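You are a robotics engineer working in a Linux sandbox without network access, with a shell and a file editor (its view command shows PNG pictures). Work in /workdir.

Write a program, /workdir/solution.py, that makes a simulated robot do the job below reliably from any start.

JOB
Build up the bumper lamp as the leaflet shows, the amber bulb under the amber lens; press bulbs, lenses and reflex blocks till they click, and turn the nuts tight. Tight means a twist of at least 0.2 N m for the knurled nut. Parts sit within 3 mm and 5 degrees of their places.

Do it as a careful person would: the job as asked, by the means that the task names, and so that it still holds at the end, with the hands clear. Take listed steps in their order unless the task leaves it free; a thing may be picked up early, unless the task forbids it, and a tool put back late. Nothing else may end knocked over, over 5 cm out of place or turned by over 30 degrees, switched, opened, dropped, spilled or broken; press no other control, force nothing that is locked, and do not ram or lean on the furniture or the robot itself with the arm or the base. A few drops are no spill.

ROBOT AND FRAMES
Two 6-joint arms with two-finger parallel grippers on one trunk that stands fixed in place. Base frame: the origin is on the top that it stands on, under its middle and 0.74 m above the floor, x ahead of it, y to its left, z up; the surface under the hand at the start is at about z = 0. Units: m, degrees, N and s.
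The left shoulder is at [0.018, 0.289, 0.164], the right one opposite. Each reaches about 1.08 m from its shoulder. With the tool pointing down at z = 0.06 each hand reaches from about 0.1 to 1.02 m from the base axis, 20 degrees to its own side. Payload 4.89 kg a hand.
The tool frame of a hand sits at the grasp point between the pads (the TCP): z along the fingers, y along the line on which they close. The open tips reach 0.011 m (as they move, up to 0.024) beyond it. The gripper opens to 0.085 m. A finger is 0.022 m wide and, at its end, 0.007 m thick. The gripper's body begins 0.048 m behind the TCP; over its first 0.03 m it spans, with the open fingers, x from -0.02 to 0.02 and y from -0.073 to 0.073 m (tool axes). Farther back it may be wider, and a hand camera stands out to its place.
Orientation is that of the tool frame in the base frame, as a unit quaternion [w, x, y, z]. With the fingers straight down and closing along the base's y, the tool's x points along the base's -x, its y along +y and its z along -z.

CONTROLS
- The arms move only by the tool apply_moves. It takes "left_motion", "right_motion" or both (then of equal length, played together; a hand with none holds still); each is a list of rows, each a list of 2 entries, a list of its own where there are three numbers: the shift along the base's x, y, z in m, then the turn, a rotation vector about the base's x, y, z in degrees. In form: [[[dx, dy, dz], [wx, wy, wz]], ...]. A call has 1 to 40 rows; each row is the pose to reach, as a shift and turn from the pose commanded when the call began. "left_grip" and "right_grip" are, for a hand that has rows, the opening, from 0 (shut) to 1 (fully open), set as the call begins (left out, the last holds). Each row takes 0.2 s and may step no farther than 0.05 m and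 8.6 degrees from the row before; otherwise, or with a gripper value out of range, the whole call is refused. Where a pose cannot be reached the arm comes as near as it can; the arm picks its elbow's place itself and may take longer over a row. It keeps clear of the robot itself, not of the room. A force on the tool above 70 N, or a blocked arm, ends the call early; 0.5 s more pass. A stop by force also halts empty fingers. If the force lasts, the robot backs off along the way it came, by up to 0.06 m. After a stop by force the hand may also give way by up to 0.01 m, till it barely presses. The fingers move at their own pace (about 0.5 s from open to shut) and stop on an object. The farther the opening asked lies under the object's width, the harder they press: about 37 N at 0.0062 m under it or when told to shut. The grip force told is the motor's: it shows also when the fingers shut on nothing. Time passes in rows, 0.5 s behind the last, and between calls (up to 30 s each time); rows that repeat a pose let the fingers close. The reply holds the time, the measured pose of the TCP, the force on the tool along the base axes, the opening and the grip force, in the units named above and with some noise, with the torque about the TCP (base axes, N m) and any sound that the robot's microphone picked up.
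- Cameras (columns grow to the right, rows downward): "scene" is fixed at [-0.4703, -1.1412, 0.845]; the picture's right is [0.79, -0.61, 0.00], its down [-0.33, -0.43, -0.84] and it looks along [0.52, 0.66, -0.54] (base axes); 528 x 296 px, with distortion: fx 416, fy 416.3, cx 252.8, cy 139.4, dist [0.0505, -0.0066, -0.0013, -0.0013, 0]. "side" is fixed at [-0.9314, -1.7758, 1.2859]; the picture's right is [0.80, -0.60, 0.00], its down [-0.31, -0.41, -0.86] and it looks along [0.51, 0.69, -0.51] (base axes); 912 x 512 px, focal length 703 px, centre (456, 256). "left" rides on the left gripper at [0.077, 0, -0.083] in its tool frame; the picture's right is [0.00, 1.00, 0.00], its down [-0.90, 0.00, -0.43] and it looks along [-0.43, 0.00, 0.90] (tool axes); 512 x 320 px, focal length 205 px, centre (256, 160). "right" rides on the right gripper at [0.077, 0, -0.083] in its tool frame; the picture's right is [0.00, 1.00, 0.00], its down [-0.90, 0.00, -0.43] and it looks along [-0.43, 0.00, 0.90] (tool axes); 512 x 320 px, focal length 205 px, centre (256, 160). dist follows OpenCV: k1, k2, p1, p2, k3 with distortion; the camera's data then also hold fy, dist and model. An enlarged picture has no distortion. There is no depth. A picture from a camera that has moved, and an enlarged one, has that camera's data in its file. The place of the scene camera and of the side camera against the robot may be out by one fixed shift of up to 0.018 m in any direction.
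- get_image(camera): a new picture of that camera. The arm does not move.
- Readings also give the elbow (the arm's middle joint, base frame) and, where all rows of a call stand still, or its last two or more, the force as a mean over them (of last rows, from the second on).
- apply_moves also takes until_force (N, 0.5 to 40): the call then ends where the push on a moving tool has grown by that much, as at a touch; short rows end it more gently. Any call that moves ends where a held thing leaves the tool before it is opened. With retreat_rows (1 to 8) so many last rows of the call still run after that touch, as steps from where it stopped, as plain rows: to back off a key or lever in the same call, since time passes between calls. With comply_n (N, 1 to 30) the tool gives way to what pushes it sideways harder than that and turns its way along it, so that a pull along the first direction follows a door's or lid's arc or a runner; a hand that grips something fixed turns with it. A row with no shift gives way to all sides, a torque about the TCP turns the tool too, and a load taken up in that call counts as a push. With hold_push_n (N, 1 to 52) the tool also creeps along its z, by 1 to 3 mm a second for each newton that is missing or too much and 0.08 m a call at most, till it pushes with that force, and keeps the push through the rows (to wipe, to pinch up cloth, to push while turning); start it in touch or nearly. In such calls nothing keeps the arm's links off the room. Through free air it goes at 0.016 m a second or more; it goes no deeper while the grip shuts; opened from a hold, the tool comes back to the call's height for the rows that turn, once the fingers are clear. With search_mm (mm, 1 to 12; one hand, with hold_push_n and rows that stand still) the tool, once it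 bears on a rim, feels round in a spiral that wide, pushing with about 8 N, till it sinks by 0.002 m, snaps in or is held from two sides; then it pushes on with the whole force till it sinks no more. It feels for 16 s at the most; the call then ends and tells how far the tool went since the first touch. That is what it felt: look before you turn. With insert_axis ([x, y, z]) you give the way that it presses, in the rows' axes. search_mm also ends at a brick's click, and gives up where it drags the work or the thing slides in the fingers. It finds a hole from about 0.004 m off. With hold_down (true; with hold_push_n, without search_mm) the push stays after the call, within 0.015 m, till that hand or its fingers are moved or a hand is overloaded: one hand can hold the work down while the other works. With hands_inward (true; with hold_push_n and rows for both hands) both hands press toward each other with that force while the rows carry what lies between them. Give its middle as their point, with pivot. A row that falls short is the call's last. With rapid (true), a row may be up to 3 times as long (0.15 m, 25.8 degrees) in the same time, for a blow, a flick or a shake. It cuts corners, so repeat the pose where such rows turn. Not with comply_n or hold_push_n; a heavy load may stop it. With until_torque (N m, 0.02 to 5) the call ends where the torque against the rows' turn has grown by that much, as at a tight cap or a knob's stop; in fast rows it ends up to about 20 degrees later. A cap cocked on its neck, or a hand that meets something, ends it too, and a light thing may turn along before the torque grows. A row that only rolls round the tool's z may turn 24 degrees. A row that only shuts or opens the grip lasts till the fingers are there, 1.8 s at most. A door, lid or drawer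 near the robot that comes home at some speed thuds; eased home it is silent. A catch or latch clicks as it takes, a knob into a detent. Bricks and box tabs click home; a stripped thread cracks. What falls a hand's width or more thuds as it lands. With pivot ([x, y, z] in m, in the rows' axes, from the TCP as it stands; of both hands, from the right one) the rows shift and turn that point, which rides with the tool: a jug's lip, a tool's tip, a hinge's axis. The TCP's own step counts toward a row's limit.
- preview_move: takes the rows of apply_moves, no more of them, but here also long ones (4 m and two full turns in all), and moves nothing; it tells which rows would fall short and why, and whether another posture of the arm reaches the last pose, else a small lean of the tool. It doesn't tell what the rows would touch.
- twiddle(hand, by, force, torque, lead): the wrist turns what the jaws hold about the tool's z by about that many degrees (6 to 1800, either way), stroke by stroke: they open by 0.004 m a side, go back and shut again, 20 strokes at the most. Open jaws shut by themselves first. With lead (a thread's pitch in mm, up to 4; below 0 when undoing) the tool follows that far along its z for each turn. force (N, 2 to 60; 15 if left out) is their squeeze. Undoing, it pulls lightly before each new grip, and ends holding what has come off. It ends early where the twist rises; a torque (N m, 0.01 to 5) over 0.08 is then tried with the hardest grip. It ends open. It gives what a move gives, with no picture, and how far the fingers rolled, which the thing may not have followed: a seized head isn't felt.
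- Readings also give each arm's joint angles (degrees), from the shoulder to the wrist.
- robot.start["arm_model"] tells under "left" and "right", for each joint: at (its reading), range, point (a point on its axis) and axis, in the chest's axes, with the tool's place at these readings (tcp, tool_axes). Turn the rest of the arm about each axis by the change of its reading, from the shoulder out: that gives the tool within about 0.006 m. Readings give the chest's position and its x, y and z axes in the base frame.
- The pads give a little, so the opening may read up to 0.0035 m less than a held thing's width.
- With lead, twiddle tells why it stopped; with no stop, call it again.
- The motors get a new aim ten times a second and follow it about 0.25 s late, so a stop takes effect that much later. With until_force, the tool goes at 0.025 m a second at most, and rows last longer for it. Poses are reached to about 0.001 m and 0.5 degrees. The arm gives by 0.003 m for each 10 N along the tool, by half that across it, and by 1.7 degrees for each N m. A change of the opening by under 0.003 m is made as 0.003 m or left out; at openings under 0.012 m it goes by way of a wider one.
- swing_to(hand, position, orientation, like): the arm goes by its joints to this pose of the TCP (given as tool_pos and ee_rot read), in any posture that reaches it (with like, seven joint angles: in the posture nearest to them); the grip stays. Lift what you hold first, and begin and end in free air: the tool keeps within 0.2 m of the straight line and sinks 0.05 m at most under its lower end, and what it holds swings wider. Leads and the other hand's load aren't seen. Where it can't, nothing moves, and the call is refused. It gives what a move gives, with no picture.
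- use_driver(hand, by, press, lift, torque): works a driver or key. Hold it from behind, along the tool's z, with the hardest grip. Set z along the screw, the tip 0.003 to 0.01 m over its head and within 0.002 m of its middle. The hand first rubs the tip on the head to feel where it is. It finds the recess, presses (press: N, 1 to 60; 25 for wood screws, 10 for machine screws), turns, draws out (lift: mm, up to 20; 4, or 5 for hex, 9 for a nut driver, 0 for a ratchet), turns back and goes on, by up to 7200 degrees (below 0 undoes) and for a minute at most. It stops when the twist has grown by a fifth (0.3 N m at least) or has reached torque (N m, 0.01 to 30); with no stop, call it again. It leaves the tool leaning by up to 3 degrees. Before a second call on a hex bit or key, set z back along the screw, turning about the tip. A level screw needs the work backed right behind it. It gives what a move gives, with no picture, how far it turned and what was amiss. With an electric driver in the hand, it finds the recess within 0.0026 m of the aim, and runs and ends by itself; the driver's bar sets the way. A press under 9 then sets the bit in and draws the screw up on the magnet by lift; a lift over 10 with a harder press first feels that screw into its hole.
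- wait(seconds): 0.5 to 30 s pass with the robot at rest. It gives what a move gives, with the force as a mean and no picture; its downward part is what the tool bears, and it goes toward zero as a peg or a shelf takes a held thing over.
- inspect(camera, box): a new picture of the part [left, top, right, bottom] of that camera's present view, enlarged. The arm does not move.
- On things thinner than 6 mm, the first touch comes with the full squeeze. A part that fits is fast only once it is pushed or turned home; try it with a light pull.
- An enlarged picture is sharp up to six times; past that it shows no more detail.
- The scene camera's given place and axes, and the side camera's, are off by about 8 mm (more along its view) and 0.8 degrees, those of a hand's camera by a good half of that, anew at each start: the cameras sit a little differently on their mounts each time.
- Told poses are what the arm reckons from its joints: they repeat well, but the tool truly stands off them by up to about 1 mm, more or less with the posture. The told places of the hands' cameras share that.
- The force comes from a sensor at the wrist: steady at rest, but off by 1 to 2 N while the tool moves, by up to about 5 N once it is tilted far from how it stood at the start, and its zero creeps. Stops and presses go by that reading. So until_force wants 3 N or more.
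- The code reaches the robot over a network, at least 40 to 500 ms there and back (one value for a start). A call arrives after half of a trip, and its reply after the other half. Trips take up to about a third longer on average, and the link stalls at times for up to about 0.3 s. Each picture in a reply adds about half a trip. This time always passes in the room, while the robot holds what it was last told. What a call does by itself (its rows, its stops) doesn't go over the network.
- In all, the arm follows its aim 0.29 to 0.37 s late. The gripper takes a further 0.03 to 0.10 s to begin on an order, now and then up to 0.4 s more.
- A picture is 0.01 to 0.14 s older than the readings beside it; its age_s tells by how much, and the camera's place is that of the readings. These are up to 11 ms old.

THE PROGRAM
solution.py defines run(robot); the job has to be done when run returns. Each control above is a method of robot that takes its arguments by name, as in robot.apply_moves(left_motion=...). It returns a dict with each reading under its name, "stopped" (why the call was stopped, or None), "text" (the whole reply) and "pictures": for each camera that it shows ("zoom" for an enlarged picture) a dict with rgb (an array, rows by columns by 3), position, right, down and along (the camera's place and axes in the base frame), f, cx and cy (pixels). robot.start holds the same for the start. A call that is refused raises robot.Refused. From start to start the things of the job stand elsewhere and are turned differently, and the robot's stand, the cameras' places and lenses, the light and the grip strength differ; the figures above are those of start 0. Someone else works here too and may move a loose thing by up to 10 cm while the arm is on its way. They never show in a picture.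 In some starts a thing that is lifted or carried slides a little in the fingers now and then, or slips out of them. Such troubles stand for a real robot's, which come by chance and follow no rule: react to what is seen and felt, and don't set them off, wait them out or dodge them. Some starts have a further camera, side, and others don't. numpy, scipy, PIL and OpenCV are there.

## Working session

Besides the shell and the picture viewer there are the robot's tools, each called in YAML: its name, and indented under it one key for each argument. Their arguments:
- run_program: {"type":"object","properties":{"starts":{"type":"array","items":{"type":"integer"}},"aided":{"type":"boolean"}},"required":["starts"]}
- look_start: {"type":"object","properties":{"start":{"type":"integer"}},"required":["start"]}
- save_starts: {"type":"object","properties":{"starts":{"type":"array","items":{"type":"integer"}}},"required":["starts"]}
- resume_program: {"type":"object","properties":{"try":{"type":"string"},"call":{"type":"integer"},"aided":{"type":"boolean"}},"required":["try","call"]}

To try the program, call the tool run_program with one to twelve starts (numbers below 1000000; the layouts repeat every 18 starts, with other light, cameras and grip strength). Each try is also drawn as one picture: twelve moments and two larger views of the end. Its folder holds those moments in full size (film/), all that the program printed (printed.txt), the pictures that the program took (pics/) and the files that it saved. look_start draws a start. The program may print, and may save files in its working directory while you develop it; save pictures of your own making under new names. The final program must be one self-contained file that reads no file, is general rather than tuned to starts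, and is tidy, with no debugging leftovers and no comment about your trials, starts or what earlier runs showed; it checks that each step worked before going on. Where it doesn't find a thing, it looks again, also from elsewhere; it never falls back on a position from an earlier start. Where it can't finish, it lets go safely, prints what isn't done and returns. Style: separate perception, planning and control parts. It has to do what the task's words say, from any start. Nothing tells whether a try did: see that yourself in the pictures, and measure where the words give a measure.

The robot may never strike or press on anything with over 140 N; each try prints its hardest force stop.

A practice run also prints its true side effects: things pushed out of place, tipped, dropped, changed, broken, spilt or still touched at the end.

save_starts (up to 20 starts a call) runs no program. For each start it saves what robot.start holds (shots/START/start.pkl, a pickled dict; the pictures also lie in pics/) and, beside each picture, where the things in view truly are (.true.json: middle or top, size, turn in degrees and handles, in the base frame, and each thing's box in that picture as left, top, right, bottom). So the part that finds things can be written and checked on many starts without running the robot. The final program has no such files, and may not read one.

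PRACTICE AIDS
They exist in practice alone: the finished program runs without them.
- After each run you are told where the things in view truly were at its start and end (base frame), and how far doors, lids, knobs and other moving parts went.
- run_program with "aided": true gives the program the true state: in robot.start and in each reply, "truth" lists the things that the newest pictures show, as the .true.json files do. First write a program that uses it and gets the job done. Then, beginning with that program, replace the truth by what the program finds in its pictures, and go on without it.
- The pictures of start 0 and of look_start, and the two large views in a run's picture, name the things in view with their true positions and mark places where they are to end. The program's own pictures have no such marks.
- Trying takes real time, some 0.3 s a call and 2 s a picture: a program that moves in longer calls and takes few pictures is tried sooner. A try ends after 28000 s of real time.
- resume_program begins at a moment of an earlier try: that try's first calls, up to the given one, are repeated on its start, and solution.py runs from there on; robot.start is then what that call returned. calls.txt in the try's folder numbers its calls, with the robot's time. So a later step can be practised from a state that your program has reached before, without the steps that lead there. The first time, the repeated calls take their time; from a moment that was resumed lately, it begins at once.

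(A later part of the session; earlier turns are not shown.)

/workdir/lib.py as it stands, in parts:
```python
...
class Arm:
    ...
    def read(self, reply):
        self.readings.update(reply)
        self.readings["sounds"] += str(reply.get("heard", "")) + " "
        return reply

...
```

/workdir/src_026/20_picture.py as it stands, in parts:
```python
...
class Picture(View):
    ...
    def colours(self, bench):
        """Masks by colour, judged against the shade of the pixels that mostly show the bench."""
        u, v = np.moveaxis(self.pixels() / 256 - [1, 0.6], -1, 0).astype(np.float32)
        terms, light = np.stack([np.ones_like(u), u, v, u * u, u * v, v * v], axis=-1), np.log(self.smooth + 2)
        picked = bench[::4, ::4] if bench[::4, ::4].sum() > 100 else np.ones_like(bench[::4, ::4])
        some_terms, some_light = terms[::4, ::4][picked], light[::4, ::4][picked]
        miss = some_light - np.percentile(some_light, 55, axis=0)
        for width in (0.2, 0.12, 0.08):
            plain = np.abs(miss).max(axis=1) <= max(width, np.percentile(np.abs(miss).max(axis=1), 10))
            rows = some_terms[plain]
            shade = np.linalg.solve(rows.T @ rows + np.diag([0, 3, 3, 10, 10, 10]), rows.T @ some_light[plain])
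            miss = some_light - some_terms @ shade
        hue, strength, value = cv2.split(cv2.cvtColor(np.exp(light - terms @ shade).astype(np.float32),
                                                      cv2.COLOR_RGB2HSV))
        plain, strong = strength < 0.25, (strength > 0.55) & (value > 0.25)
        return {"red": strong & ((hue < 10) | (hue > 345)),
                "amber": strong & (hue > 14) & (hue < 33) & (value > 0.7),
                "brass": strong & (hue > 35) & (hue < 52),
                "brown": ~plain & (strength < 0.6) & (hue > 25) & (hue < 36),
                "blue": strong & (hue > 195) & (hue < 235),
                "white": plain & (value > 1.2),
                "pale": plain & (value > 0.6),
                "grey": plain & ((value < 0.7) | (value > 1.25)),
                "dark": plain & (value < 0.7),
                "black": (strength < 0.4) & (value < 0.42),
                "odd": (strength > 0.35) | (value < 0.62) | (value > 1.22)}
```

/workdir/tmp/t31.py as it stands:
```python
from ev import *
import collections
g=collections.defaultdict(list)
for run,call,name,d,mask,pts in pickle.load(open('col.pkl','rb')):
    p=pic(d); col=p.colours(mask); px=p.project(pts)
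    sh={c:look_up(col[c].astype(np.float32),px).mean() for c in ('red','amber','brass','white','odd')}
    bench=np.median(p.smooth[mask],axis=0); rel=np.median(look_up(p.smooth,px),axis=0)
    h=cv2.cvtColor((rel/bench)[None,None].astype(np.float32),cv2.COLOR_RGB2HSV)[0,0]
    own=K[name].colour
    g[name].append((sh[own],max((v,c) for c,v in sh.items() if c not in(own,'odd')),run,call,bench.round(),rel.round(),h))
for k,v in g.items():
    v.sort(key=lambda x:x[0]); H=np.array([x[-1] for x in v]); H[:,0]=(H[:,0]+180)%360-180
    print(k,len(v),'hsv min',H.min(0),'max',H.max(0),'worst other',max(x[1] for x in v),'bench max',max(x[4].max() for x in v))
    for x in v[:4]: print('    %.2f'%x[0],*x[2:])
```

```bash
cd /workdir; python3 - <<'E'
s=open('src/20_picture.py').read()
old=s[s.index('        plain, strong = strength < 0.25'):]
new='''        plain, strong = strength < 0.25, (strength > 0.5) & (value > 0.18)
        glaring = self.smooth[..., 0] > 240  # where red is cut off, amber comes out yellower and white dimmer
        return {"red": strong & ((hue < 10) | (hue > 345)),
                "amber": strong & (hue > 14) & (hue < np.where(glaring, 52, 33)) & (value > 0.7),
                "brass": strong & (hue > 35) & (hue < 52) & ~(glaring & (value > 1.1)),
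                "brown": ~plain & (strength < 0.6) & (hue > 25) & (hue < 36),
                "blue": strong & (hue > 195) & (hue < 235),
                "white": plain & (value > np.where(glaring, 1.1, 1.17)),
                "pale": plain & (value > 0.6),
                "grey": plain & ((value < 0.7) | (value > 1.25)),
                "dark": plain & (value < 0.7),
                "black": (strength < 0.4) & (value < 0.42),
                "odd": (strength > 0.35) | (value < 0.62) | (value > np.where(glaring, 1.13, 1.22))}
'''
open('src/20_picture.py','w').write(s.replace(old,new))
E
cd tmp; python3 t31.py > /tmp/before.txt; cd ..; python3 build.py lib; cd tmp; python3 t31.py > /tmp/after.txt; cat /tmp/before.txt; echo; cat /tmp/after.txt; cat ev.py; cat t30.py
```

```text
white lens 24 hsv min [-1.86  0.03  1.36] max [23.08  0.07  1.54] worst other (np.float32(0.0), 'red') bench max 187.0
    0.92 026_start47 60 [121. 137. 152.] [178. 192. 208.] [19.23  0.07  1.47]
    1.00 023_start20 54 [145. 151. 155.] [220. 219. 220.] [17.95  0.06  1.52]
    1.00 023_start32 56 [144. 147. 144.] [202. 198. 193.] [11.68  0.04  1.4 ]
    1.00 026_start42 56 [170. 174. 171.] [231. 230. 223.] [10.61  0.04  1.36]
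red lens 18 hsv min [-0.11  0.84  1.13] max [0.33 0.87 1.25] worst other (np.float32(0.0), 'white') bench max 184.0
    0.93 023_start26 55 [146. 143. 145.] [169.  23.  23.] [0.14 0.86 1.16]
    0.95 026_start47 53 [136. 142. 148.] [169.  24.  25.] [0.03 0.87 1.25]
    0.97 025_start49 59 [136. 130. 131.] [168.  24.  24.] [0.16 0.85 1.24]
    0.98 026_start46 56 [184. 174. 168.] [212.  33.  31.] [0.33 0.84 1.15]
nut 41 hsv min [37.94  0.67  0.31] max [41.85  0.82  0.99] worst other (np.float32(0.0), 'white') bench max 188.0
    0.55 026_start47 61 [131. 148. 164.] [41. 34.  9.] [39.81  0.82  0.31]
    0.55 026_start46 65 [178. 179. 178.] [57. 40. 12.] [38.01  0.8   0.32]
    0.56 025_start28 76 [171. 178. 179.] [91. 71. 27.] [38.66  0.72  0.53]
    0.56 023_start26 76 [139. 148. 153.] [51. 39. 11.] [38.94  0.8   0.37]
amber lens 18 hsv min [24.42  0.83  1.24] max [30.1   0.87  1.53] worst other (np.float32(0.0103125), 'white') bench max 185.0
    0.90 023_start23 60 [144. 141. 142.] [211. 109.  32.] [26.58  0.85  1.46]
    0.92 023_start25 59 [137. 128. 131.] [207. 109.  32.] [28.89  0.84  1.51]
    0.94 026_start46 53 [181. 166. 160.] [245. 124.  36.] [27.57  0.83  1.35]
    0.95 025_start28 53 [129. 131. 137.] [198. 114.  35.] [28.68  0.83  1.53]
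reflex block 40 hsv min [-0.6   0.58  0.74] max [1.87 0.95 1.46] worst other (np.float32(0.009375), 'white') bench max 210.0
    0.89 025_start49 56 [150. 155. 155.] [205.  90.  89.] [0.52 0.58 1.37]
    0.89 026_start35 61 [139. 142. 144.] [165.  26.  23.] [1.39 0.86 1.19]
    0.92 023_start24 65 [138. 138. 136.] [174.  49.  47.] [0.83 0.73 1.26]
    0.95 023_start25 71 [166. 173. 173.] [206.  32.  27.] [1.53 0.87 1.24]
clear bulb 47 hsv min [-16.61   0.02   1.18] max [21.98  0.1   1.53] worst other (np.float32(0.0), 'red') bench max 192.0
    0.47 025_start18 63 [142. 151. 155.] [168. 173. 177.] [11.57  0.03  1.18]
    0.49 023_start24 84 [146. 150. 147.] [176. 176. 174.] [350.95   0.02   1.21]
    0.50 025_start28 79 [154. 160. 160.] [186. 190. 188.] [15.49  0.03  1.21]
    0.56 026_start46 57 [189. 185. 179.] [235. 225. 218.] [358.31   0.02   1.24]
amber bulb 32 hsv min [27.02  0.77  1.27] max [42.81  0.87  2.03] worst other (np.float32(0.8578418), 'brass') bench max 198.0
    0.02 026_start46 265 [198. 192. 184.] [253. 191.  53.] [42.81  0.77  1.28]
    0.02 026_start46 230 [196. 190. 182.] [253. 190.  54.] [42.31  0.77  1.29]
    0.06 026_start46 75 [177. 172. 165.] [253. 171.  46.] [37.27  0.8   1.43]
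    0.16 026_start46 262 [193. 187. 179.] [253. 181.  48.] [40.34  0.8   1.31]

white lens 24 hsv min [-1.86  0.03  1.36] max [23.08  0.07  1.54] worst other (np.float32(0.0), 'red') bench max 187.0
    0.94 026_start47 60 [121. 137. 152.] [178. 192. 208.] [19.23  0.07  1.47]
    1.00 023_start20 54 [145. 151. 155.] [220. 219. 220.] [17.95  0.06  1.52]
    1.00 023_start32 56 [144. 147. 144.] [202. 198. 193.] [11.68  0.04  1.4 ]
    1.00 023_start23 64 [124. 133. 138.] [170. 176. 180.] [14.21  0.05  1.37]
red lens 18 hsv min [-0.11  0.84  1.13] max [0.33 0.87 1.25] worst other (np.float32(0.0), 'white') bench max 184.0
    0.94 023_start26 55 [146. 143. 145.] [169.  23.  23.] [0.14 0.86 1.16]
    0.95 026_start47 53 [136. 142. 148.] [169.  24.  25.] [0.03 0.87 1.25]
    0.98 025_start49 59 [136. 130. 131.] [168.  24.  24.] [0.16 0.85 1.24]
    0.99 026_start46 56 [184. 174. 168.] [212.  33.  31.] [0.33 0.84 1.15]
nut 41 hsv min [37.94  0.67  0.31] max [41.85  0.82  0.99] worst other (np.float32(0.0), 'white') bench max 188.0
    0.56 025_start28 76 [171. 178. 179.] [91. 71. 27.] [38.66  0.72  0.53]
    0.58 023_start32 57 [157. 159. 157.] [127.  99.  41.] [39.69  0.68  0.81]
    0.59 023_start26 76 [139. 148. 153.] [51. 39. 11.] [38.94  0.8   0.37]
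    0.60 026_start47 61 [131. 148. 164.] [41. 34.  9.] [39.81  0.82  0.31]
amber lens 18 hsv min [24.42  0.83  1.24] max [30.1   0.87  1.53] worst other (np.float32(0.0103125), 'white') bench max 185.0
    0.90 023_start23 60 [144. 141. 142.] [211. 109.  32.] [26.58  0.85  1.46]
    0.92 023_start25 59 [137. 128. 131.] [207. 109.  32.] [28.89  0.84  1.51]
    0.94 026_start46 53 [181. 166. 160.] [245. 124.  36.] [27.57  0.83  1.35]
    0.95 025_start28 53 [129. 131. 137.] [198. 114.  35.] [28.68  0.83  1.53]
reflex block 40 hsv min [-0.6   0.58  0.74] max [1.87 0.95 1.46] worst other (np.float32(0.009375), 'white') bench max 210.0
    0.90 026_start35 61 [139. 142. 144.] [165.  26.  23.] [1.39 0.86 1.19]
    0.93 023_start24 65 [138. 138. 136.] [174.  49.  47.] [0.83 0.73 1.26]
    0.95 023_start25 71 [166. 173. 173.] [206.  32.  27.] [1.53 0.87 1.24]
    0.97 023_start24 649 [156. 162. 159.] [179.  31.  29.] [0.53 0.84 1.14]
clear bulb 47 hsv min [-16.61   0.02   1.18] max [21.98  0.1   1.53] worst other (np.float32(0.0), 'red') bench max 192.0
    0.58 025_start28 79 [154. 160. 160.] [186. 190. 188.] [15.49  0.03  1.21]
    0.62 023_start24 84 [146. 150. 147.] [176. 176. 174.] [350.95   0.02   1.21]
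    0.64 025_start29 921 [166. 178. 185.] [217. 225. 230.] [21.26  0.05  1.31]
    0.66 026_start34 73 [144. 148. 148.] [182. 182. 183.] [349.36   0.02   1.26]
amber bulb 32 hsv min [27.02  0.77  1.27] max [42.81  0.87  2.03] worst other (np.float32(0.17908691), 'brass') bench max 198.0
    0.38 025_start18 78 [150. 153. 156.] [216. 142.  37.] [34.52  0.83  1.44]
    0.47 026_start42 82 [146. 149. 146.] [222. 144.  35.] [34.18  0.84  1.52]
    0.53 023_start32 71 [154. 155. 153.] [216. 138.  31.] [33.99  0.85  1.41]
    0.55 023_start24 279 [110. 112. 107.] [225. 144.  37.] [33.57  0.83  2.03]
from dev import *
K={k.name:k for k in list(KIT)+[BEZEL,HOUSING,LEAFLET]+list(PROPS)}
TN={'reflector':'chrome reflector','bezel':'lamp bezel','white lens':'white lamp lens','red lens':'red lamp lens','amber lens':'amber lamp lens','reflex block':'red reflex block','nut':'knurled nut'}
def true_of(p,at):
    tr=p.extra['truth']
    if not tr: return None
    ts=tr['things'] if isinstance(tr,dict) else tr
    ts=[t for t in ts if t['name']==TN.get(p.extra['kind'],p.extra['kind'])]
    if not ts: return None
    t=min(ts,key=lambda t:np.linalg.norm(np.array(t['centre'])-at))
    return t if np.linalg.norm(np.array(t['centre'])-at)<0.04 else None
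def pics(runs,name):
    for run in runs:
        for d in pickle.load(open(glob.glob('/workdir/runs/%s*/kept.pkl'%run)[0],'rb')):
            if d['name']==name: yield run,pic(d)
def known(p): return [Thing(K[n],a) for n,a in p.extra.get('known',[])]
RUNS=['021_start1','022_start3','022_start4','022_start8']+['023_start%d'%k for k in (26,20,23,24,25,32)]
from ev import *
import collections,os
runs=[os.path.basename(r) for r in sorted(glob.glob('/workdir/runs/02[3568]_start*'))]
INV={v:k for k,v in TN.items()}
data=[]
for run,p in pics(runs,'spot'):
    tr=p.extra['truth']; ts=tr['things'] if isinstance(tr,dict) else tr
    ts=[t for t in ts if INV.get(t['name'],t['name']) in K and K[INV.get(t['name'],t['name'])] in KIT and np.linalg.norm(np.array(t['centre'])-p.extra['spot'])<0.025 and t['centre'][2]<0.025]
    if not ts: continue
    kind=K[INV.get(ts[0]['name'],ts[0]['name'])]
    if kind is BEZEL or kind is REFLECTOR: continue
    kn=known(p)
    if any(np.linalg.norm(k.at-ts[0]['centre'])<.01 for k in kn): continue
    H=[k for k in kn if k.kind is HOUSING][0]; bench=(H.pose@shift(0,-0.075,0),np.array([0.79,0.385,0.1]))
    free=p.open_pixels()&~p.covered(kn); mask=free&p.open_pixels(bench)
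    c=np.array(ts[0]['centre'])
    if kind in BULBS: c=c+0.004*turn(Z,ts[0]['yaw'])[:3,0]*0
    pts=c+np.random.default_rng(0).uniform(-.65,.65,(200,3))*kind.half.min()
    data.append((run,p.extra['call'],kind.name,p.extra,mask,pts))
pickle.dump(data,open('col.pkl','wb')); print(len(data))
```

```bash
cd /workdir; python3 - <<'E'
s=open('src/20_picture.py').read()
s=s.replace('''        glaring = self.smooth[..., 0] > 240  # where red is cut off, amber comes out yellower and white dimmer
''','''        glaring = self.smooth[..., 0] > 240  # the picture cuts off what is brighter
        bright = value > np.where(glaring, 1.1, 1.17)
''')
s=s.replace('(hue < np.where(glaring, 52, 33))','(hue < np.where(bright, 52, 33))')
s=s.replace('& ~(glaring & (value > 1.1))','& ~bright')
s=s.replace('plain & (value > np.where(glaring, 1.1, 1.17))','plain & bright')
open('src/20_picture.py','w').write(s)
E
python3 build.py lib; cd tmp; python3 t31.py | grep -A3 -E "^(nut|amber|clear)"; cd ..; python3 build.py exp/common.py; rm -rf src_027; cp -r src src_027; ls runs | tail -8
```

```text
nut 41 hsv min [37.94  0.67  0.31] max [41.85  0.82  0.99] worst other (np.float32(0.0), 'white') bench max 188.0
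    0.56 025_start28 76 [171. 178. 179.] [91. 71. 27.] [38.66  0.72  0.53]
    0.58 023_start32 57 [157. 159. 157.] [127.  99.  41.] [39.69  0.68  0.81]
    0.59 023_start26 76 [139. 148. 153.] [51. 39. 11.] [38.94  0.8   0.37]
--
amber lens 18 hsv min [24.42  0.83  1.24] max [30.1   0.87  1.53] worst other (np.float32(0.0103125), 'white') bench max 185.0
    0.90 023_start23 60 [144. 141. 142.] [211. 109.  32.] [26.58  0.85  1.46]
    0.92 023_start25 59 [137. 128. 131.] [207. 109.  32.] [28.89  0.84  1.51]
    0.94 026_start46 53 [181. 166. 160.] [245. 124.  36.] [27.57  0.83  1.35]
--
clear bulb 47 hsv min [-16.61   0.02   1.18] max [21.98  0.1   1.53] worst other (np.float32(0.0), 'red') bench max 192.0
    0.58 025_start28 79 [154. 160. 160.] [186. 190. 188.] [15.49  0.03  1.21]
    0.62 023_start24 84 [146. 150. 147.] [176. 176. 174.] [350.95   0.02   1.21]
    0.64 025_start29 921 [166. 178. 185.] [217. 225. 230.] [21.26  0.05  1.31]
--
amber bulb 32 hsv min [27.02  0.77  1.27] max [42.81  0.87  2.03] worst other (np.float32(0.0046826173), 'white') bench max 198.0
    0.68 023_start25 75 [150. 157. 160.] [191. 108.  34.] [27.02  0.83  1.27]
    0.86 023_start20 73 [151. 155. 159.] [206. 115.  29.] [28.27  0.86  1.36]
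    0.87 023_start24 76 [136. 139. 137.] [207. 123.  29.] [30.71  0.86  1.53]
025_start30
025_start49
026_start33
026_start34
026_start35
026_start42
026_start46
026_start47
```

run_program:
  starts: [46,33,64,51,104,116]
  aided: true

```text
start 46: the program ran to its end; ended at 1641 s after 497 calls; force stops 0; side effects: none; picture: runs/027_start46/film.png
truly, at the start (base frame, m): chrome reflector middle [0.173, 0.36, 0.01], turned 83.0 degrees; chrome reflector middle [0.418, 0.077, 0.01], turned -37.0 degrees; chrome reflector middle [0.205, 0.104, 0.01], turned 152.0 degrees; lamp bezel middle [0.428, -0.166, 0.012], turned -94.0 degrees; amber bulb middle [0.061, 0.163, 0.01], turned 178.0 degrees; clear bulb middle [0.142, 0.011, 0.01], turned 48.0 degrees; clear bulb middle [0.398, 0.224, 0.01], turned 142.0 degrees; amber lamp lens middle [0.28, -0.418, 0.022], turned -107.0 degrees; red lamp lens middle [0.104, -0.217, 0.022], turned 110.0 degrees; white lamp lens middle [0.4, -0.528, 0.022], turned 34.0 degrees; red reflex block middle [0.154, -0.534, 0.013], turned -90.0 degrees; red reflex block middle [0.288, -0.545, 0.013], turned 0.0 degrees; knurled nut middle [0.516, -0.469, 0.008], turned 31.0 degrees; knurled nut middle [0.223, -0.603, 0.008], turned -97.0 degrees; leaflet middle [0.604, -0.055, 0.133], turned -91.0 degrees; parts box middle [0.645, -0.67, 0.05], turned -86.0 degrees
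truly, at the end (base frame, m): chrome reflector middle [0.25, -0.086, 0.034], turned 90.0 degrees; chrome reflector middle [0.25, -0.215, 0.034], turned 90.0 degrees; lamp bezel middle [0.25, -0.149, 0.036], turned -90.0 degrees; clear bulb middle [0.25, -0.214, 0.049], turned 90.0 degrees; clear bulb middle [0.25, -0.15, 0.049], turned 90.0 degrees; amber lamp lens middle [0.25, -0.086, 0.051], turned -90.0 degrees; red lamp lens middle [0.25, -0.15, 0.051], turned 90.0 degrees; white lamp lens middle [0.25, -0.214, 0.051], turned 90.0 degrees; red reflex block middle [0.25, -0.041, 0.037], turned 90.0 degrees; red reflex block middle [0.25, -0.259, 0.037], turned -90.0 degrees; knurled nut middle [0.25, -0.3, 0.05], turned -88.0 degrees; knurled nut middle [0.25, 0.0, 0.05], turned -168.0 degrees
The lamp is built up.

start 33: the program ran to its end; ended at 1548 s after 557 calls; force stops 0; side effects: none; picture: runs/027_start33/film.png
truly, at the start (base frame, m): chrome reflector middle [0.103, -0.061, 0.01], turned -131.0 degrees; chrome reflector middle [0.152, -0.229, 0.01], turned -114.0 degrees; chrome reflector middle [0.175, 0.085, 0.01], turned -147.0 degrees; lamp bezel middle [0.349, -0.209, 0.018], turned -90.0 degrees; amber bulb middle [0.38, 0.002, 0.01], turned 127.0 degrees; clear bulb middle [0.223, 0.23, 0.01], turned 68.0 degrees; clear bulb middle [0.372, 0.232, 0.01], turned 28.0 degrees; amber lamp lens middle [0.465, -0.632, 0.022], turned 94.0 degrees; red lamp lens middle [0.199, -0.532, 0.022], turned -134.0 degrees; white lamp lens middle [0.254, -0.762, 0.022], turned -134.0 degrees; red reflex block middle [0.387, -0.542, 0.013], turned -102.0 degrees; red reflex block middle [0.101, -0.704, 0.013], turned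 -70.0 degrees; knurled nut middle [0.298, -0.662, 0.008], turned -114.0 degrees; knurled nut middle [0.094, -0.639, 0.008], turned 108.0 degrees; leaflet middle [0.569, -0.209, 0.133], turned -79.0 degrees; bulb stand middle [0.315, 0.07, 0.008], turned -90.0 degrees
truly, at the end (base frame, m): chrome reflector middle [0.251, -0.187, 0.034], turned -90.0 degrees; chrome reflector middle [0.25, -0.25, 0.034], turned -90.0 degrees; lamp bezel middle [0.25, -0.25, 0.036], turned -90.0 degrees; amber bulb middle [0.25, -0.186, 0.049], turned 90.0 degrees; clear bulb middle [0.25, -0.314, 0.049], turned 91.0 degrees; amber lamp lens middle [0.25, -0.186, 0.051], turned 90.0 degrees; red lamp lens middle [0.25, -0.25, 0.051], turned -90.0 degrees; white lamp lens middle [0.25, -0.314, 0.051], turned -90.0 degrees; red reflex block middle [0.25, -0.359, 0.037], turned -89.0 degrees; red reflex block middle [0.25, -0.141, 0.037], turned -89.0 degrees; knurled nut middle [0.25, -0.4, 0.05], turned 34.0 degrees; knurled nut middle [0.25, -0.1, 0.049], turned 152.0 degrees
While fitting the amber lens: the right arm was stopped: stopped in row 21 (right hand): the held thing left the tool; the commanded pose is now the measured one.
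While fitting the amber lens: the amber lens slipped out of the fingers.
While fitting the nut: the left arm was stopped: stopped in row 1 (left hand): the held thing left the tool; the commanded pose is now the measured one.
While fitting the nut: the nut slipped out of the fingers.
While fitting the nut: the right arm was stopped: stopped in row 21 (right hand): the held thing left the tool; the commanded pose is now the measured one.
While fitting the nut: the nut slipped out of the fingers.
The lamp is built up.

start 64: the program ran to its end; ended at 1655 s after 530 calls; force stops 0; side effects: none; picture: runs/027_start64/film.png
truly, at the start (base frame, m): chrome reflector middle [0.173, 0.36, 0.01], turned 83.0 degrees; chrome reflector middle [0.418, 0.077, 0.01], turned -37.0 degrees; chrome reflector middle [0.205, 0.104, 0.01], turned 152.0 degrees; lamp bezel middle [0.428, -0.165, 0.012], turned -94.0 degrees; amber bulb middle [0.061, 0.163, 0.01], turned 178.0 degrees; clear bulb middle [0.142, 0.012, 0.01], turned 48.0 degrees; clear bulb middle [0.398, 0.225, 0.01], turned 142.0 degrees; amber lamp lens middle [0.28, -0.418, 0.022], turned -107.0 degrees; red lamp lens middle [0.104, -0.216, 0.022], turned 110.0 degrees; white lamp lens middle [0.4, -0.528, 0.022], turned 34.0 degrees; red reflex block middle [0.155, -0.534, 0.013], turned -90.0 degrees; red reflex block middle [0.288, -0.545, 0.013], turned 0.0 degrees; knurled nut middle [0.516, -0.469, 0.008], turned 31.0 degrees; knurled nut middle [0.224, -0.602, 0.008], turned -97.0 degrees; leaflet middle [0.604, -0.055, 0.133], turned -91.0 degrees; bezel rest middle [0.385, -0.155, 0.006], turned -93.0 degrees
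truly, at the end (base frame, m): chrome reflector middle [0.251, -0.086, 0.034], turned 90.0 degrees; chrome reflector middle [0.25, -0.15, 0.034], turned 90.0 degrees; chrome reflector middle [0.25, -0.215, 0.034], turned 90.0 degrees; lamp bezel middle [0.25, -0.149, 0.036], turned 90.0 degrees; amber bulb middle [0.25, -0.086, 0.049], turned 90.0 degrees; clear bulb middle [0.25, -0.214, 0.049], turned 90.0 degrees; clear bulb middle [0.25, -0.15, 0.049], turned 90.0 degrees; amber lamp lens middle [0.25, -0.086, 0.051], turned -90.0 degrees; red lamp lens middle [0.25, -0.15, 0.051], turned 90.0 degrees; white lamp lens middle [0.25, -0.214, 0.051], turned 90.0 degrees; red reflex block middle [0.25, -0.041, 0.037], turned 90.0 degrees; red reflex block middle [0.25, -0.259, 0.037], turned -90.0 degrees; knurled nut middle [0.25, -0.3, 0.05], turned -95.0 degrees; knurled nut middle [0.25, 0.0, 0.049], turned -170.0 degrees
While fitting the bezel: the right arm was stopped: stopped in row 5 (right hand): the held thing left the tool; the commanded pose is now the measured one.
While fitting the bezel: the bezel slipped out of the fingers.
The lamp is built up.

start 51: the program crashed; ended at 434 s after 141 calls; force stops 6, the hardest at 113 N; side effects: lamp bench stock0 is still touched; picture: runs/027_start51/film.png
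truly, at the start (base frame, m): chrome reflector middle [0.103, -0.061, 0.01], turned -131.0 degrees; chrome reflector middle [0.152, -0.229, 0.01], turned -114.0 degrees; chrome reflector middle [0.175, 0.085, 0.01], turned -147.0 degrees; lamp bezel middle [0.349, -0.209, 0.018], turned -90.0 degrees; amber bulb middle [0.38, 0.002, 0.01], turned 127.0 degrees; clear bulb middle [0.223, 0.23, 0.01], turned 68.0 degrees; clear bulb middle [0.372, 0.232, 0.01], turned 28.0 degrees; amber lamp lens middle [0.465, -0.632, 0.022], turned 94.0 degrees; red lamp lens middle [0.199, -0.532, 0.022], turned -134.0 degrees; white lamp lens middle [0.254, -0.762, 0.022], turned -134.0 degrees; red reflex block middle [0.387, -0.542, 0.013], turned -102.0 degrees; red reflex block middle [0.101, -0.704, 0.013], turned -70.0 degrees; knurled nut middle [0.298, -0.662, 0.008], turned -114.0 degrees; knurled nut middle [0.094, -0.639, 0.008], turned 108.0 degrees; leaflet middle [0.569, -0.209, 0.133], turned -79.0 degrees; bulb stand middle [0.315, 0.07, 0.008], turned -90.0 degrees
truly, at the end (base frame, m): chrome reflector middle [0.25, -0.25, 0.034], turned -90.0 degrees; chrome reflector middle [0.25, -0.315, 0.034], turned -90.0 degrees; chrome reflector middle [0.175, 0.085, 0.01], turned -147.0 degrees; lamp bezel middle [0.349, -0.209, 0.018], turned -90.0 degrees; amber bulb middle [0.38, 0.002, 0.01], turned 127.0 degrees; clear bulb middle [0.223, 0.23, 0.01], turned 68.0 degrees; clear bulb middle [0.372, 0.232, 0.01], turned 28.0 degrees; amber lamp lens middle [0.465, -0.632, 0.022], turned 94.0 degrees; red lamp lens middle [0.199, -0.532, 0.022], turned -134.0 degrees; white lamp lens middle [0.254, -0.762, 0.022], turned -134.0 degrees; red reflex block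 middle [0.387, -0.542, 0.013], turned -102.0 degrees; red reflex block middle [0.101, -0.704, 0.013], turned -70.0 degrees; knurled nut middle [0.298, -0.662, 0.008], turned -114.0 degrees; knurled nut middle [0.094, -0.639, 0.008], turned 108.0 degrees; parts box middle [0.639, -0.766, 0.05], turned -86.0 degrees
asured one.
While fitting the reflector: the right arm was stopped: stopped in row 2 (right hand): the force on the tool passed its limit at 72 N (the readings are from after the stop); the commanded pose is now the measured one.
While fitting the reflector: the right arm fell short by 0.033 m.
While fitting the reflector: the right arm was stopped: stopped in row 1 (right hand): the force on the tool passed its limit at 113 N (the readings are from after the stop); the commanded pose is now the measured one.
While fitting the reflector: the right arm was stopped: stopped in row 1 (right hand): the force on the tool passed its limit at 77 N (the readings are from after the stop); the commanded pose is now the measured one.
While fitting the reflector: the right arm was stopped: stopped in row 1 (right hand): the force on the tool passed its limit at 77 N (the readings are from after the stop); the commanded pose is now the measured one.
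Stopped: row 1 steps farther than a row can; nothing moved. Not fitted: reflector, clear bulb, clear bulb, amber bulb, white lens, red lens, amber lens, reflex block, reflex block, bezel, nut, nut.
Traceback (most recent call last):
  File "solution.py", line 2561, in run
    try: _run(Spy(robot)); note('END')
         ~~~~^^^^^^^^^^^^
  File "solution.py", line 2496, in run
    job.finish()
    ~~~~~~~~~~^^
  File "solution.py", line 2478, in finish
    step()
    ~~~~^^
  File "solution.py", line 1867, in stand_aside
    self.drive(arm, arm.waiting_pose)
    ~~~~~~~~~~^^^^^^^^^^^^^^^^^^^^^^^
  File "solution.py", line 1861, in drive
    arm.follow(poses, grip)
    ~~~~~~~~~~^^^^^^^^^^^^^
  File "solution.py", line 1763, in follow
    reply = self.play(poses[:count], grip)
  File "solution.py", line 1747, in play
    reply = self.read(self.robot.apply_moves(**{self.hand + "_motion": self.rows(poses)}, **options))
                      ~~~~~~~~~~~~~~~~~~~~~~^^^^^^^^^^^^^^^^^^^^^^^^^^^^^^^^^^^^^^^^^^^^^^^^^^^^^^^^
  File "solution.py", line 2529, in g
    r=f(**k)
Refused: row 1 steps farther than a row can; nothing moved

start 104: the program ran to its end; ended at 1911 s after 583 calls; force stops 0; side effects: none; picture: runs/027_start104/film.png
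truly, at the start (base frame, m): chrome reflector middle [0.22, 0.29, 0.01], turned -57.0 degrees; chrome reflector middle [0.251, 0.411, 0.01], turned 56.0 degrees; chrome reflector middle [0.387, 0.335, 0.01], turned 151.0 degrees; lamp bezel middle [0.323, -0.108, 0.017], turned 94.0 degrees; amber bulb middle [0.346, 0.248, 0.01], turned 114.0 degrees; clear bulb middle [0.113, 0.147, 0.01], turned 168.0 degrees; clear bulb middle [0.399, 0.129, 0.01], turned -114.0 degrees; amber lamp lens middle [0.162, -0.534, 0.022], turned 150.0 degrees; red lamp lens middle [0.31, -0.332, 0.022], turned -60.0 degrees; white lamp lens middle [0.293, -0.497, 0.022], turned -92.0 degrees; red reflex block middle [0.226, -0.344, 0.013], turned -63.0 degrees; red reflex block middle [0.033, -0.299, 0.013], turned -111.0 degrees; knurled nut middle [0.291, -0.407, 0.008], turned -52.0 degrees; knurled nut middle [0.43, -0.47, 0.008], turned -45.0 degrees; leaflet middle [0.548, -0.076, 0.133], turned -88.0 degrees; bezel rest middle [0.37, -0.05, 0.006], turned -90.0 degrees
truly, at the end (base frame, m): chrome reflector middle [0.25, -0.05, 0.034], turned -90.0 degrees; chrome reflector middle [0.25, -0.115, 0.034], turned 90.0 degrees; chrome reflector middle [0.25, 0.014, 0.034], turned -90.0 degrees; lamp bezel middle [0.25, -0.049, 0.036], turned 90.0 degrees; amber bulb middle [0.25, 0.014, 0.049], turned 91.0 degrees; clear bulb middle [0.25, -0.05, 0.049], turned 90.0 degrees; clear bulb middle [0.25, -0.114, 0.049], turned 89.0 degrees; amber lamp lens middle [0.25, 0.014, 0.051], turned 90.0 degrees; red lamp lens middle [0.25, -0.05, 0.051], turned 90.0 degrees; white lamp lens middle [0.25, -0.114, 0.051], turned 90.0 degrees; red reflex block middle [0.25, -0.159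, 0.037], turned 90.0 degrees; red reflex block middle [0.25, 0.059, 0.037], turned -89.0 degrees; knurled nut middle [0.25, -0.2, 0.05], turned 155.0 degrees; knurled nut middle [0.25, 0.1, 0.049], turned -174.0 degrees
While fitting the reflector: the reflector was not gripped as planned.
While fitting the reflector: the left arm was stopped: stopped in row 11 (left hand): the held thing left the tool; the commanded pose is now the measured one.
While fitting the reflector: the reflector slipped out of the fingers.
While fitting the red lens: the right arm was stopped: stopped in row 2 (right hand): the held thing left the tool; the commanded pose is now the measured one.
While fitting the red lens: the red lens slipped out of the fingers.
The lamp is built up.

start 116: the program ran to its end; ended at 1776 s after 583 calls; force stops 0; side effects: none; picture: runs/027_start116/film.png
truly, at the start (base frame, m): chrome reflector middle [0.081, 0.181, 0.01], turned -131.0 degrees; chrome reflector middle [0.436, 0.284, 0.01], turned -176.0 degrees; chrome reflector middle [0.327, 0.155, 0.01], turned 70.0 degrees; lamp bezel middle [0.31, -0.072, 0.018], turned -91.0 degrees; amber bulb middle [0.108, 0.292, 0.01], turned 91.0 degrees; clear bulb middle [0.094, -0.02, 0.01], turned -2.0 degrees; clear bulb middle [0.163, 0.344, 0.01], turned -140.0 degrees; amber lamp lens middle [0.285, -0.406, 0.022], turned -69.0 degrees; red lamp lens middle [0.242, -0.546, 0.022], turned 13.0 degrees; white lamp lens middle [0.323, -0.296, 0.022], turned 167.0 degrees; red reflex block middle [0.154, -0.358, 0.013], turned -89.0 degrees; red reflex block middle [0.186, -0.42, 0.013], turned 114.0 degrees; knurled nut middle [0.021, -0.273, 0.008], turned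 71.0 degrees; knurled nut middle [0.11, -0.57, 0.008], turned -156.0 degrees; leaflet middle [0.486, -0.053, 0.133], turned -88.0 degrees; spray can middle [0.615, 0.46, 0.1], turned -96.0 degrees
truly, at the end (base frame, m): chrome reflector middle [0.2, -0.1, 0.034], turned -90.0 degrees; chrome reflector middle [0.2, -0.036, 0.034], turned -90.0 degrees; chrome reflector middle [0.2, -0.165, 0.034], turned -90.0 degrees; lamp bezel middle [0.199, -0.099, 0.036], turned -90.0 degrees; amber bulb middle [0.2, -0.036, 0.049], turned 90.0 degrees; clear bulb middle [0.2, -0.1, 0.049], turned -91.0 degrees; clear bulb middle [0.2, -0.164, 0.049], turned 90.0 degrees; amber lamp lens middle [0.2, -0.036, 0.051], turned 90.0 degrees; red lamp lens middle [0.2, -0.1, 0.051], turned 90.0 degrees; white lamp lens middle [0.2, -0.164, 0.051], turned 90.0 degrees; red reflex block middle [0.2, 0.009, 0.037], turned 89.0 degrees; red reflex block middle [0.2, -0.209, 0.037], turned 90.0 degrees; knurled nut middle [0.2, -0.25, 0.049], turned 4.0 degrees; knurled nut middle [0.2, 0.05, 0.049], turned 15.0 degrees
While fitting the nut: the right arm was stopped: stopped in row 15 (right hand): the held thing left the tool; the commanded pose is now the measured one.
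While fitting the nut: the nut slipped out of the fingers.
The lamp is built up.
```

```bash
cd /workdir/runs/027_start51; cat printed.txt | head -20; grep -v -E " down False| shut |STATE| spot " log.txt | tail -32 | cut -c1-220; grep -n -A1 -E "^#(12[0-9]|13[0-9]|14[0-9]) " replies.txt | cut -c1-420 | head -60
```

```text
While fitting the reflector: the right arm was stopped: stopped in row 26 (right hand): the force on the tool passed its limit at 77 N (the readings are from after the stop); the commanded pose is now the measured one.
While fitting the reflector: the right arm fell short by 0.033 m.
While fitting the reflector: the right arm was stopped: stopped in row 2 (right hand): the force on the tool passed its limit at 77 N (the readings are from after the stop); the commanded pose is now the measured one.
While fitting the reflector: the right arm was stopped: stopped in row 2 (right hand): the force on the tool passed its limit at 72 N (the readings are from after the stop); the commanded pose is now the measured one.
While fitting the reflector: the right arm fell short by 0.033 m.
While fitting the reflector: the right arm was stopped: stopped in row 1 (right hand): the force on the tool passed its limit at 113 N (the readings are from after the stop); the commanded pose is now the measured one.
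While fitting the reflector: the right arm was stopped: stopped in row 1 (right hand): the force on the tool passed its limit at 77 N (the readings are from after the stop); the commanded pose is now the measured one.
While fitting the reflector: the right arm was stopped: stopped in row 1 (right hand): the force on the tool passed its limit at 77 N (the readings are from after the stop); the commanded pose is now the measured one.
Stopped: row 1 steps farther than a row can; nothing moved. Not fitted: reflector, clear bulb, clear bulb, amber bulb, white lens, red lens, amber lens, reflex block, reflex block, bezel, nut, nut.
Traceback (most recent call last):
  File "solution.py", line 2561, in run
    try: _run(Spy(robot)); note('END')
         ~~~~^^^^^^^^^^^^
  File "solution.py", line 2496, in run
    job.finish()
    ~~~~~~~~~~^^
191:#120 apply_moves {'right_motion': 1}
192-   time_s: 373.9 | left_tool_pos: [-0.2322, 0.7428, 0.286] | left_ee_rot: [0.001, 0.966, -0.26, 0.0] | left_force: [-0.1, 0.7, 0.4] | left_ft_torque: [-0.1, -0.01, 0.01] | left_opening: 0.0436 | left_finger_force: 0.0 | left_joint angles: [-150.0, -10.0, 0.0, 108.0, 98.1, 90.1, -0.1] | left_elbow: [0.127, 0.3891, 0.5829] | right_tool_pos: [0.0803, -0.1592, 0.0669] | right_ee_rot: [0.003, 0.579, 0.815, 0.001] | ri
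193:#121 apply_moves {'right_motion': 7, 'until_force': 6}
194-   time_s: 376.2 | left_tool_pos: [-0.2322, 0.7428, 0.286] | left_ee_rot: [0.001, 0.966, -0.26, 0.0] | left_force: [-0.2, 0.6, 0.2] | left_ft_torque: [-0.08, -0.03, 0.0] | left_opening: 0.0436 | left_finger_force: 0.0 | left_joint angles: [-150.0, -10.0, 0.0, 108.0, 98.1, 90.1, -0.1] | left_elbow: [0.127, 0.3891, 0.5829] | right_tool_pos: [0.0803, -0.1592, 0.0323] | right_ee_rot: [-0.001, 0.579, 0.815, -0.001] | 
195:#122 apply_moves {'right_motion': 1, 'right_grip': 0.33529411764705885}
196-   time_s: 378.1 | left_tool_pos: [-0.2322, 0.7428, 0.286] | left_ee_rot: [0.001, 0.966, -0.26, 0.0] | left_force: [-0.1, 0.5, 0.5] | left_mean force: [-0.07, 0.6, 0.38] | left_ft_torque: [-0.06, -0.02, 0.01] | left_opening: 0.0436 | left_finger_force: 0.0 | left_joint angles: [-150.0, -10.0, 0.0, 108.0, 98.1, 90.1, -0.1] | left_elbow: [0.127, 0.3891, 0.5829] | right_tool_pos: [0.0802, -0.1593, 0.0323] | right_ee
197:#123 apply_moves {'right_motion': 2}
198-   time_s: 379.6 | left_tool_pos: [-0.2322, 0.7428, 0.2859] | left_ee_rot: [0.001, 0.966, -0.26, 0.0] | left_force: [-0.1, 0.6, 0.5] | left_ft_torque: [-0.08, 0.0, 0.01] | left_opening: 0.0436 | left_finger_force: 0.0 | left_joint angles: [-150.0, -10.0, 0.0, 108.0, 98.1, 90.1, -0.1] | left_elbow: [0.127, 0.3891, 0.5829] | right_tool_pos: [0.0799, -0.1597, 0.0817] | right_ee_rot: [-0.001, 0.579, 0.815, -0.002] | 
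199:#124 apply_moves {'right_motion': 5}
200-   time_s: 381.6 | left_tool_pos: [-0.2321, 0.7429, 0.286] | left_ee_rot: [0.001, 0.966, -0.26, 0.0] | left_force: [-0.1, 0.5, 0.4] | left_ft_torque: [-0.07, -0.01, 0.0] | left_opening: 0.0436 | left_finger_force: 0.1 | left_joint angles: [-150.0, -10.0, 0.0, 108.0, 98.1, 90.1, -0.1] | left_elbow: [0.127, 0.3891, 0.5829] | right_tool_pos: [0.2497, -0.2493, 0.0979] | right_ee_rot: [-0.001, 0.706, 0.708, -0.001] | 
201:#125 inspect {'camera': 'right', 'box': [151, 124, 359, 254]}
202:#126 apply_moves {'right_motion': 1}
203-   time_s: 383.6 | left_tool_pos: [-0.2322, 0.7428, 0.2859] | left_ee_rot: [0.001, 0.966, -0.26, 0.0] | left_force: [0.0, 0.5, 0.6] | left_ft_torque: [-0.07, 0.0, 0.01] | left_opening: 0.0436 | left_finger_force: 0.1 | left_joint angles: [-150.0, -10.0, 0.0, 108.0, 98.1, 90.1, -0.1] | left_elbow: [0.127, 0.3891, 0.5829] | right_tool_pos: [0.2489, -0.2489, 0.0854] | right_ee_rot: [-0.001, 0.706, 0.708, -0.001] | r
204:#127 apply_moves {'right_motion': 1}
205-   time_s: 384.7 | left_tool_pos: [-0.2322, 0.7428, 0.286] | left_ee_rot: [0.001, 0.966, -0.26, 0.0] | left_force: [-0.3, 0.7, 0.3] | left_ft_torque: [-0.08, -0.03, 0.01] | left_opening: 0.0436 | left_finger_force: 0.0 | left_joint angles: [-150.0, -10.0, 0.0, 108.0, 98.1, 90.1, -0.1] | left_elbow: [0.127, 0.3891, 0.5829] | right_tool_pos: [0.2495, -0.2491, 0.0727] | right_ee_rot: [0.0, 0.708, 0.706, 0.003] | rig
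206:#128 apply_moves {'right_motion': 20, 'until_force': 8}
207-   time_s: 389.6 | left_tool_pos: [-0.2322, 0.7428, 0.286] | left_ee_rot: [0.001, 0.966, -0.26, 0.0] | left_force: [-0.1, 0.5, 0.4] | left_ft_torque: [-0.05, 0.0, 0.0] | left_opening: 0.0436 | left_finger_force: 0.1 | left_joint angles: [-150.0, -10.0, 0.0, 108.0, 98.1, 90.1, -0.1] | left_elbow: [0.127, 0.3891, 0.5829] | right_tool_pos: [0.2498, -0.2492, 0.0564] | right_ee_rot: [0.001, 0.708, 0.706, 0.001] | righ
208:#129 apply_moves {'right_motion': 1, 'right_grip': 0.5058823529411764}
209-   time_s: 390.9 | left_tool_pos: [-0.2322, 0.7428, 0.286] | left_ee_rot: [0.001, 0.966, -0.26, 0.0] | left_force: [-0.2, 0.6, 0.5] | left_mean force: [-0.08, 0.63, 0.43] | left_ft_torque: [-0.08, -0.03, 0.01] | left_opening: 0.0436 | left_finger_force: 0.1 | left_joint angles: [-150.0, -10.0, 0.0, 108.0, 98.1, 90.1, -0.1] | left_elbow: [0.127, 0.3891, 0.5829] | right_tool_pos: [0.2498, -0.2492, 0.0563] | right_e
210:#130 apply_moves {'right_motion': 2}
211-   time_s: 392.2 | left_tool_pos: [-0.2322, 0.7428, 0.286] | left_ee_rot: [0.001, 0.966, -0.26, 0.0] | left_force: [0.0, 0.8, 0.4] | left_ft_torque: [-0.1, 0.0, 0.01] | left_opening: 0.0436 | left_finger_force: 0.1 | left_joint angles: [-150.0, -10.0, 0.0, 108.0, 98.1, 90.1, -0.1] | left_elbow: [0.127, 0.3891, 0.5829] | right_tool_pos: [0.2497, -0.249, 0.1062] | right_ee_rot: [0.001, 0.708, 0.706, 0.001] | right_
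212:#131 inspect {'camera': 'right', 'box': [171, 107, 335, 209]}
213:#132 apply_moves {'right_motion': 26, 'right_grip': 0.748235294117647}
214-   time_s: 402.7 | left_tool_pos: [-0.2322, 0.7429, 0.2858] | left_ee_rot: [0.001, 0.966, -0.26, 0.0] | left_force: [-0.6, 0.7, 0.4] | left_ft_torque: [-0.1, -0.09, -0.01] | left_opening: 0.0436 | left_finger_force: 0.1 | left_joint angles: [-150.0, -10.0, 0.0, 108.0, 98.1, 90.1, -0.1] | left_elbow: [0.127, 0.3891, 0.5829] | right_tool_pos: [0.5797, -0.8127, 0.1187] | right_ee_rot: [0.461, -0.055, 0.885, 0.048] |
215:#133 apply_moves {'right_motion': 1, 'right_grip': 0.748235294117647}
216-   time_s: 406.9 | left_tool_pos: [-0.2325, 0.7433, 0.2842] | left_ee_rot: [0.002, 0.966, -0.26, 0.0] | left_force: [-0.2, 0.7, 0.2] | left_ft_torque: [-0.09, -0.04, 0.01] | left_opening: 0.0436 | left_finger_force: 0.0 | left_joint angles: [-150.0, -10.0, 0.0, 108.0, 98.1, 90.1, -0.1] | left_elbow: [0.127, 0.3891, 0.5829] | right_tool_pos: [0.5796, -0.8109, 0.1162] | right_ee_rot: [0.48, -0.062, 0.874, 0.035] | 
217:#134 apply_moves {'right_motion': 2, 'right_grip': 0.748235294117647}
218-   time_s: 411.6 | left_tool_pos: [-0.2322, 0.7429, 0.2855] | left_ee_rot: [0.001, 0.966, -0.26, 0.0] | left_force: [0.2, 0.3, 1.2] | left_ft_torque: [-0.05, 0.01, 0.02] | left_opening: 0.0436 | left_finger_force: 0.0 | left_joint angles: [-150.0, -10.0, 0.0, 108.0, 98.1, 90.1, -0.1] | left_elbow: [0.127, 0.3891, 0.5829] | right_tool_pos: [0.5796, -0.8111, 0.1183] | right_ee_rot: [0.461, -0.064, 0.884, 0.036] | r
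219:#135 apply_moves {'right_motion': 2, 'right_grip': 0.748235294117647}
220-   time_s: 415.6 | left_tool_pos: [-0.2322, 0.7429, 0.2855] | left_ee_rot: [0.001, 0.966, -0.26, 0.0] | left_force: [0.4, 0.6, 0.4] | left_ft_torque: [-0.1, 0.05, 0.01] | left_opening: 0.0436 | left_finger_force: 0.0 | left_joint angles: [-150.0, -10.0, 0.0, 108.0, 98.1, 90.1, -0.1] | left_elbow: [0.127, 0.3891, 0.5829] | right_tool_pos: [0.5813, -0.812, 0.1186] | right_ee_rot: [0.439, -0.058, 0.896, 0.038] | rig
221:#136 apply_moves {'right_motion': 2, 'right_grip': 0.748235294117647}
222-   time_s: 419.3 | left_tool_pos: [-0.2326, 0.7435, 0.2841] | left_ee_rot: [0.002, 0.966, -0.26, 0.0] | left_force: [0.3, -0.2, 0.5] | left_ft_torque: [0.02, 0.05, 0.01] | left_opening: 0.0436 | left_finger_force: 0.0 | left_joint angles: [-150.0, -10.0, 0.0, 108.0, 98.1, 90.1, -0.1] | left_elbow: [0.127, 0.3891, 0.5829] | right_tool_pos: [0.584, -0.8123, 0.1167] | right_ee_rot: [0.416, -0.05, 0.907, 0.047] | rig
223:#137 apply_moves {'right_motion': 1, 'right_grip': 0.748235294117647}
224-   time_s: 422.6 | left_tool_pos: [-0.2323, 0.7428, 0.2858] | left_ee_rot: [0.001, 0.966, -0.26, 0.0] | left_force: [-0.3, 1.1, 0.7] | left_ft_torque: [-0.17, -0.04, 0.0] | left_opening: 0.0436 | left_finger_force: 0.1 | left_joint angles: [-150.0, -10.0, 0.0, 108.0, 98.1, 90.1, -0.1] | left_elbow: [0.127, 0.3891, 0.5829] | right_tool_pos: [0.5826, -0.8119, 0.1179] | right_ee_rot: [0.425, -0.057, 0.903, 0.032] | 
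225:#138 apply_moves {'right_motion': 1, 'right_grip': 0.748235294117647}
226-   time_s: 426.7 | left_tool_pos: [-0.2323, 0.7429, 0.2858] | left_ee_rot: [0.001, 0.966, -0.26, 0.0] | left_force: [-0.2, 0.6, 0.7] | left_ft_torque: [-0.08, -0.03, 0.0] | left_opening: 0.0436 | left_finger_force: 0.0 | left_joint angles: [-150.0, -10.0, 0.0, 108.0, 98.1, 90.1, -0.1] | left_elbow: [0.127, 0.3891, 0.5829] | right_tool_pos: [0.5802, -0.8123, 0.1183] | right_ee_rot: [0.463, -0.058, 0.883, 0.036] | 
227:#139 apply_moves {'right_motion': 1, 'right_grip': 0.748235294117647}
228-   time_s: 430.4 | left_tool_pos: [-0.2323, 0.7428, 0.2858] | left_ee_rot: [0.001, 0.966, -0.26, 0.0] | left_force: [0.6, 0.9, 0.6] | left_ft_torque: [-0.13, 0.08, 0.0] | left_opening: 0.0436 | left_finger_force: 0.1 | left_joint angles: [-150.0, -10.0, 0.0, 108.0, 98.1, 90.1, -0.1] | left_elbow: [0.127, 0.3891, 0.5829] | right_tool_pos: [0.5782, -0.8103, 0.1171] | right_ee_rot: [0.505, -0.063, 0.86, 0.041] | rig
229:#140 apply_moves {'right_motion': 3, 'right_grip': 0.748235294117647}
230:#141 apply_moves {'right_motion': 25}
```

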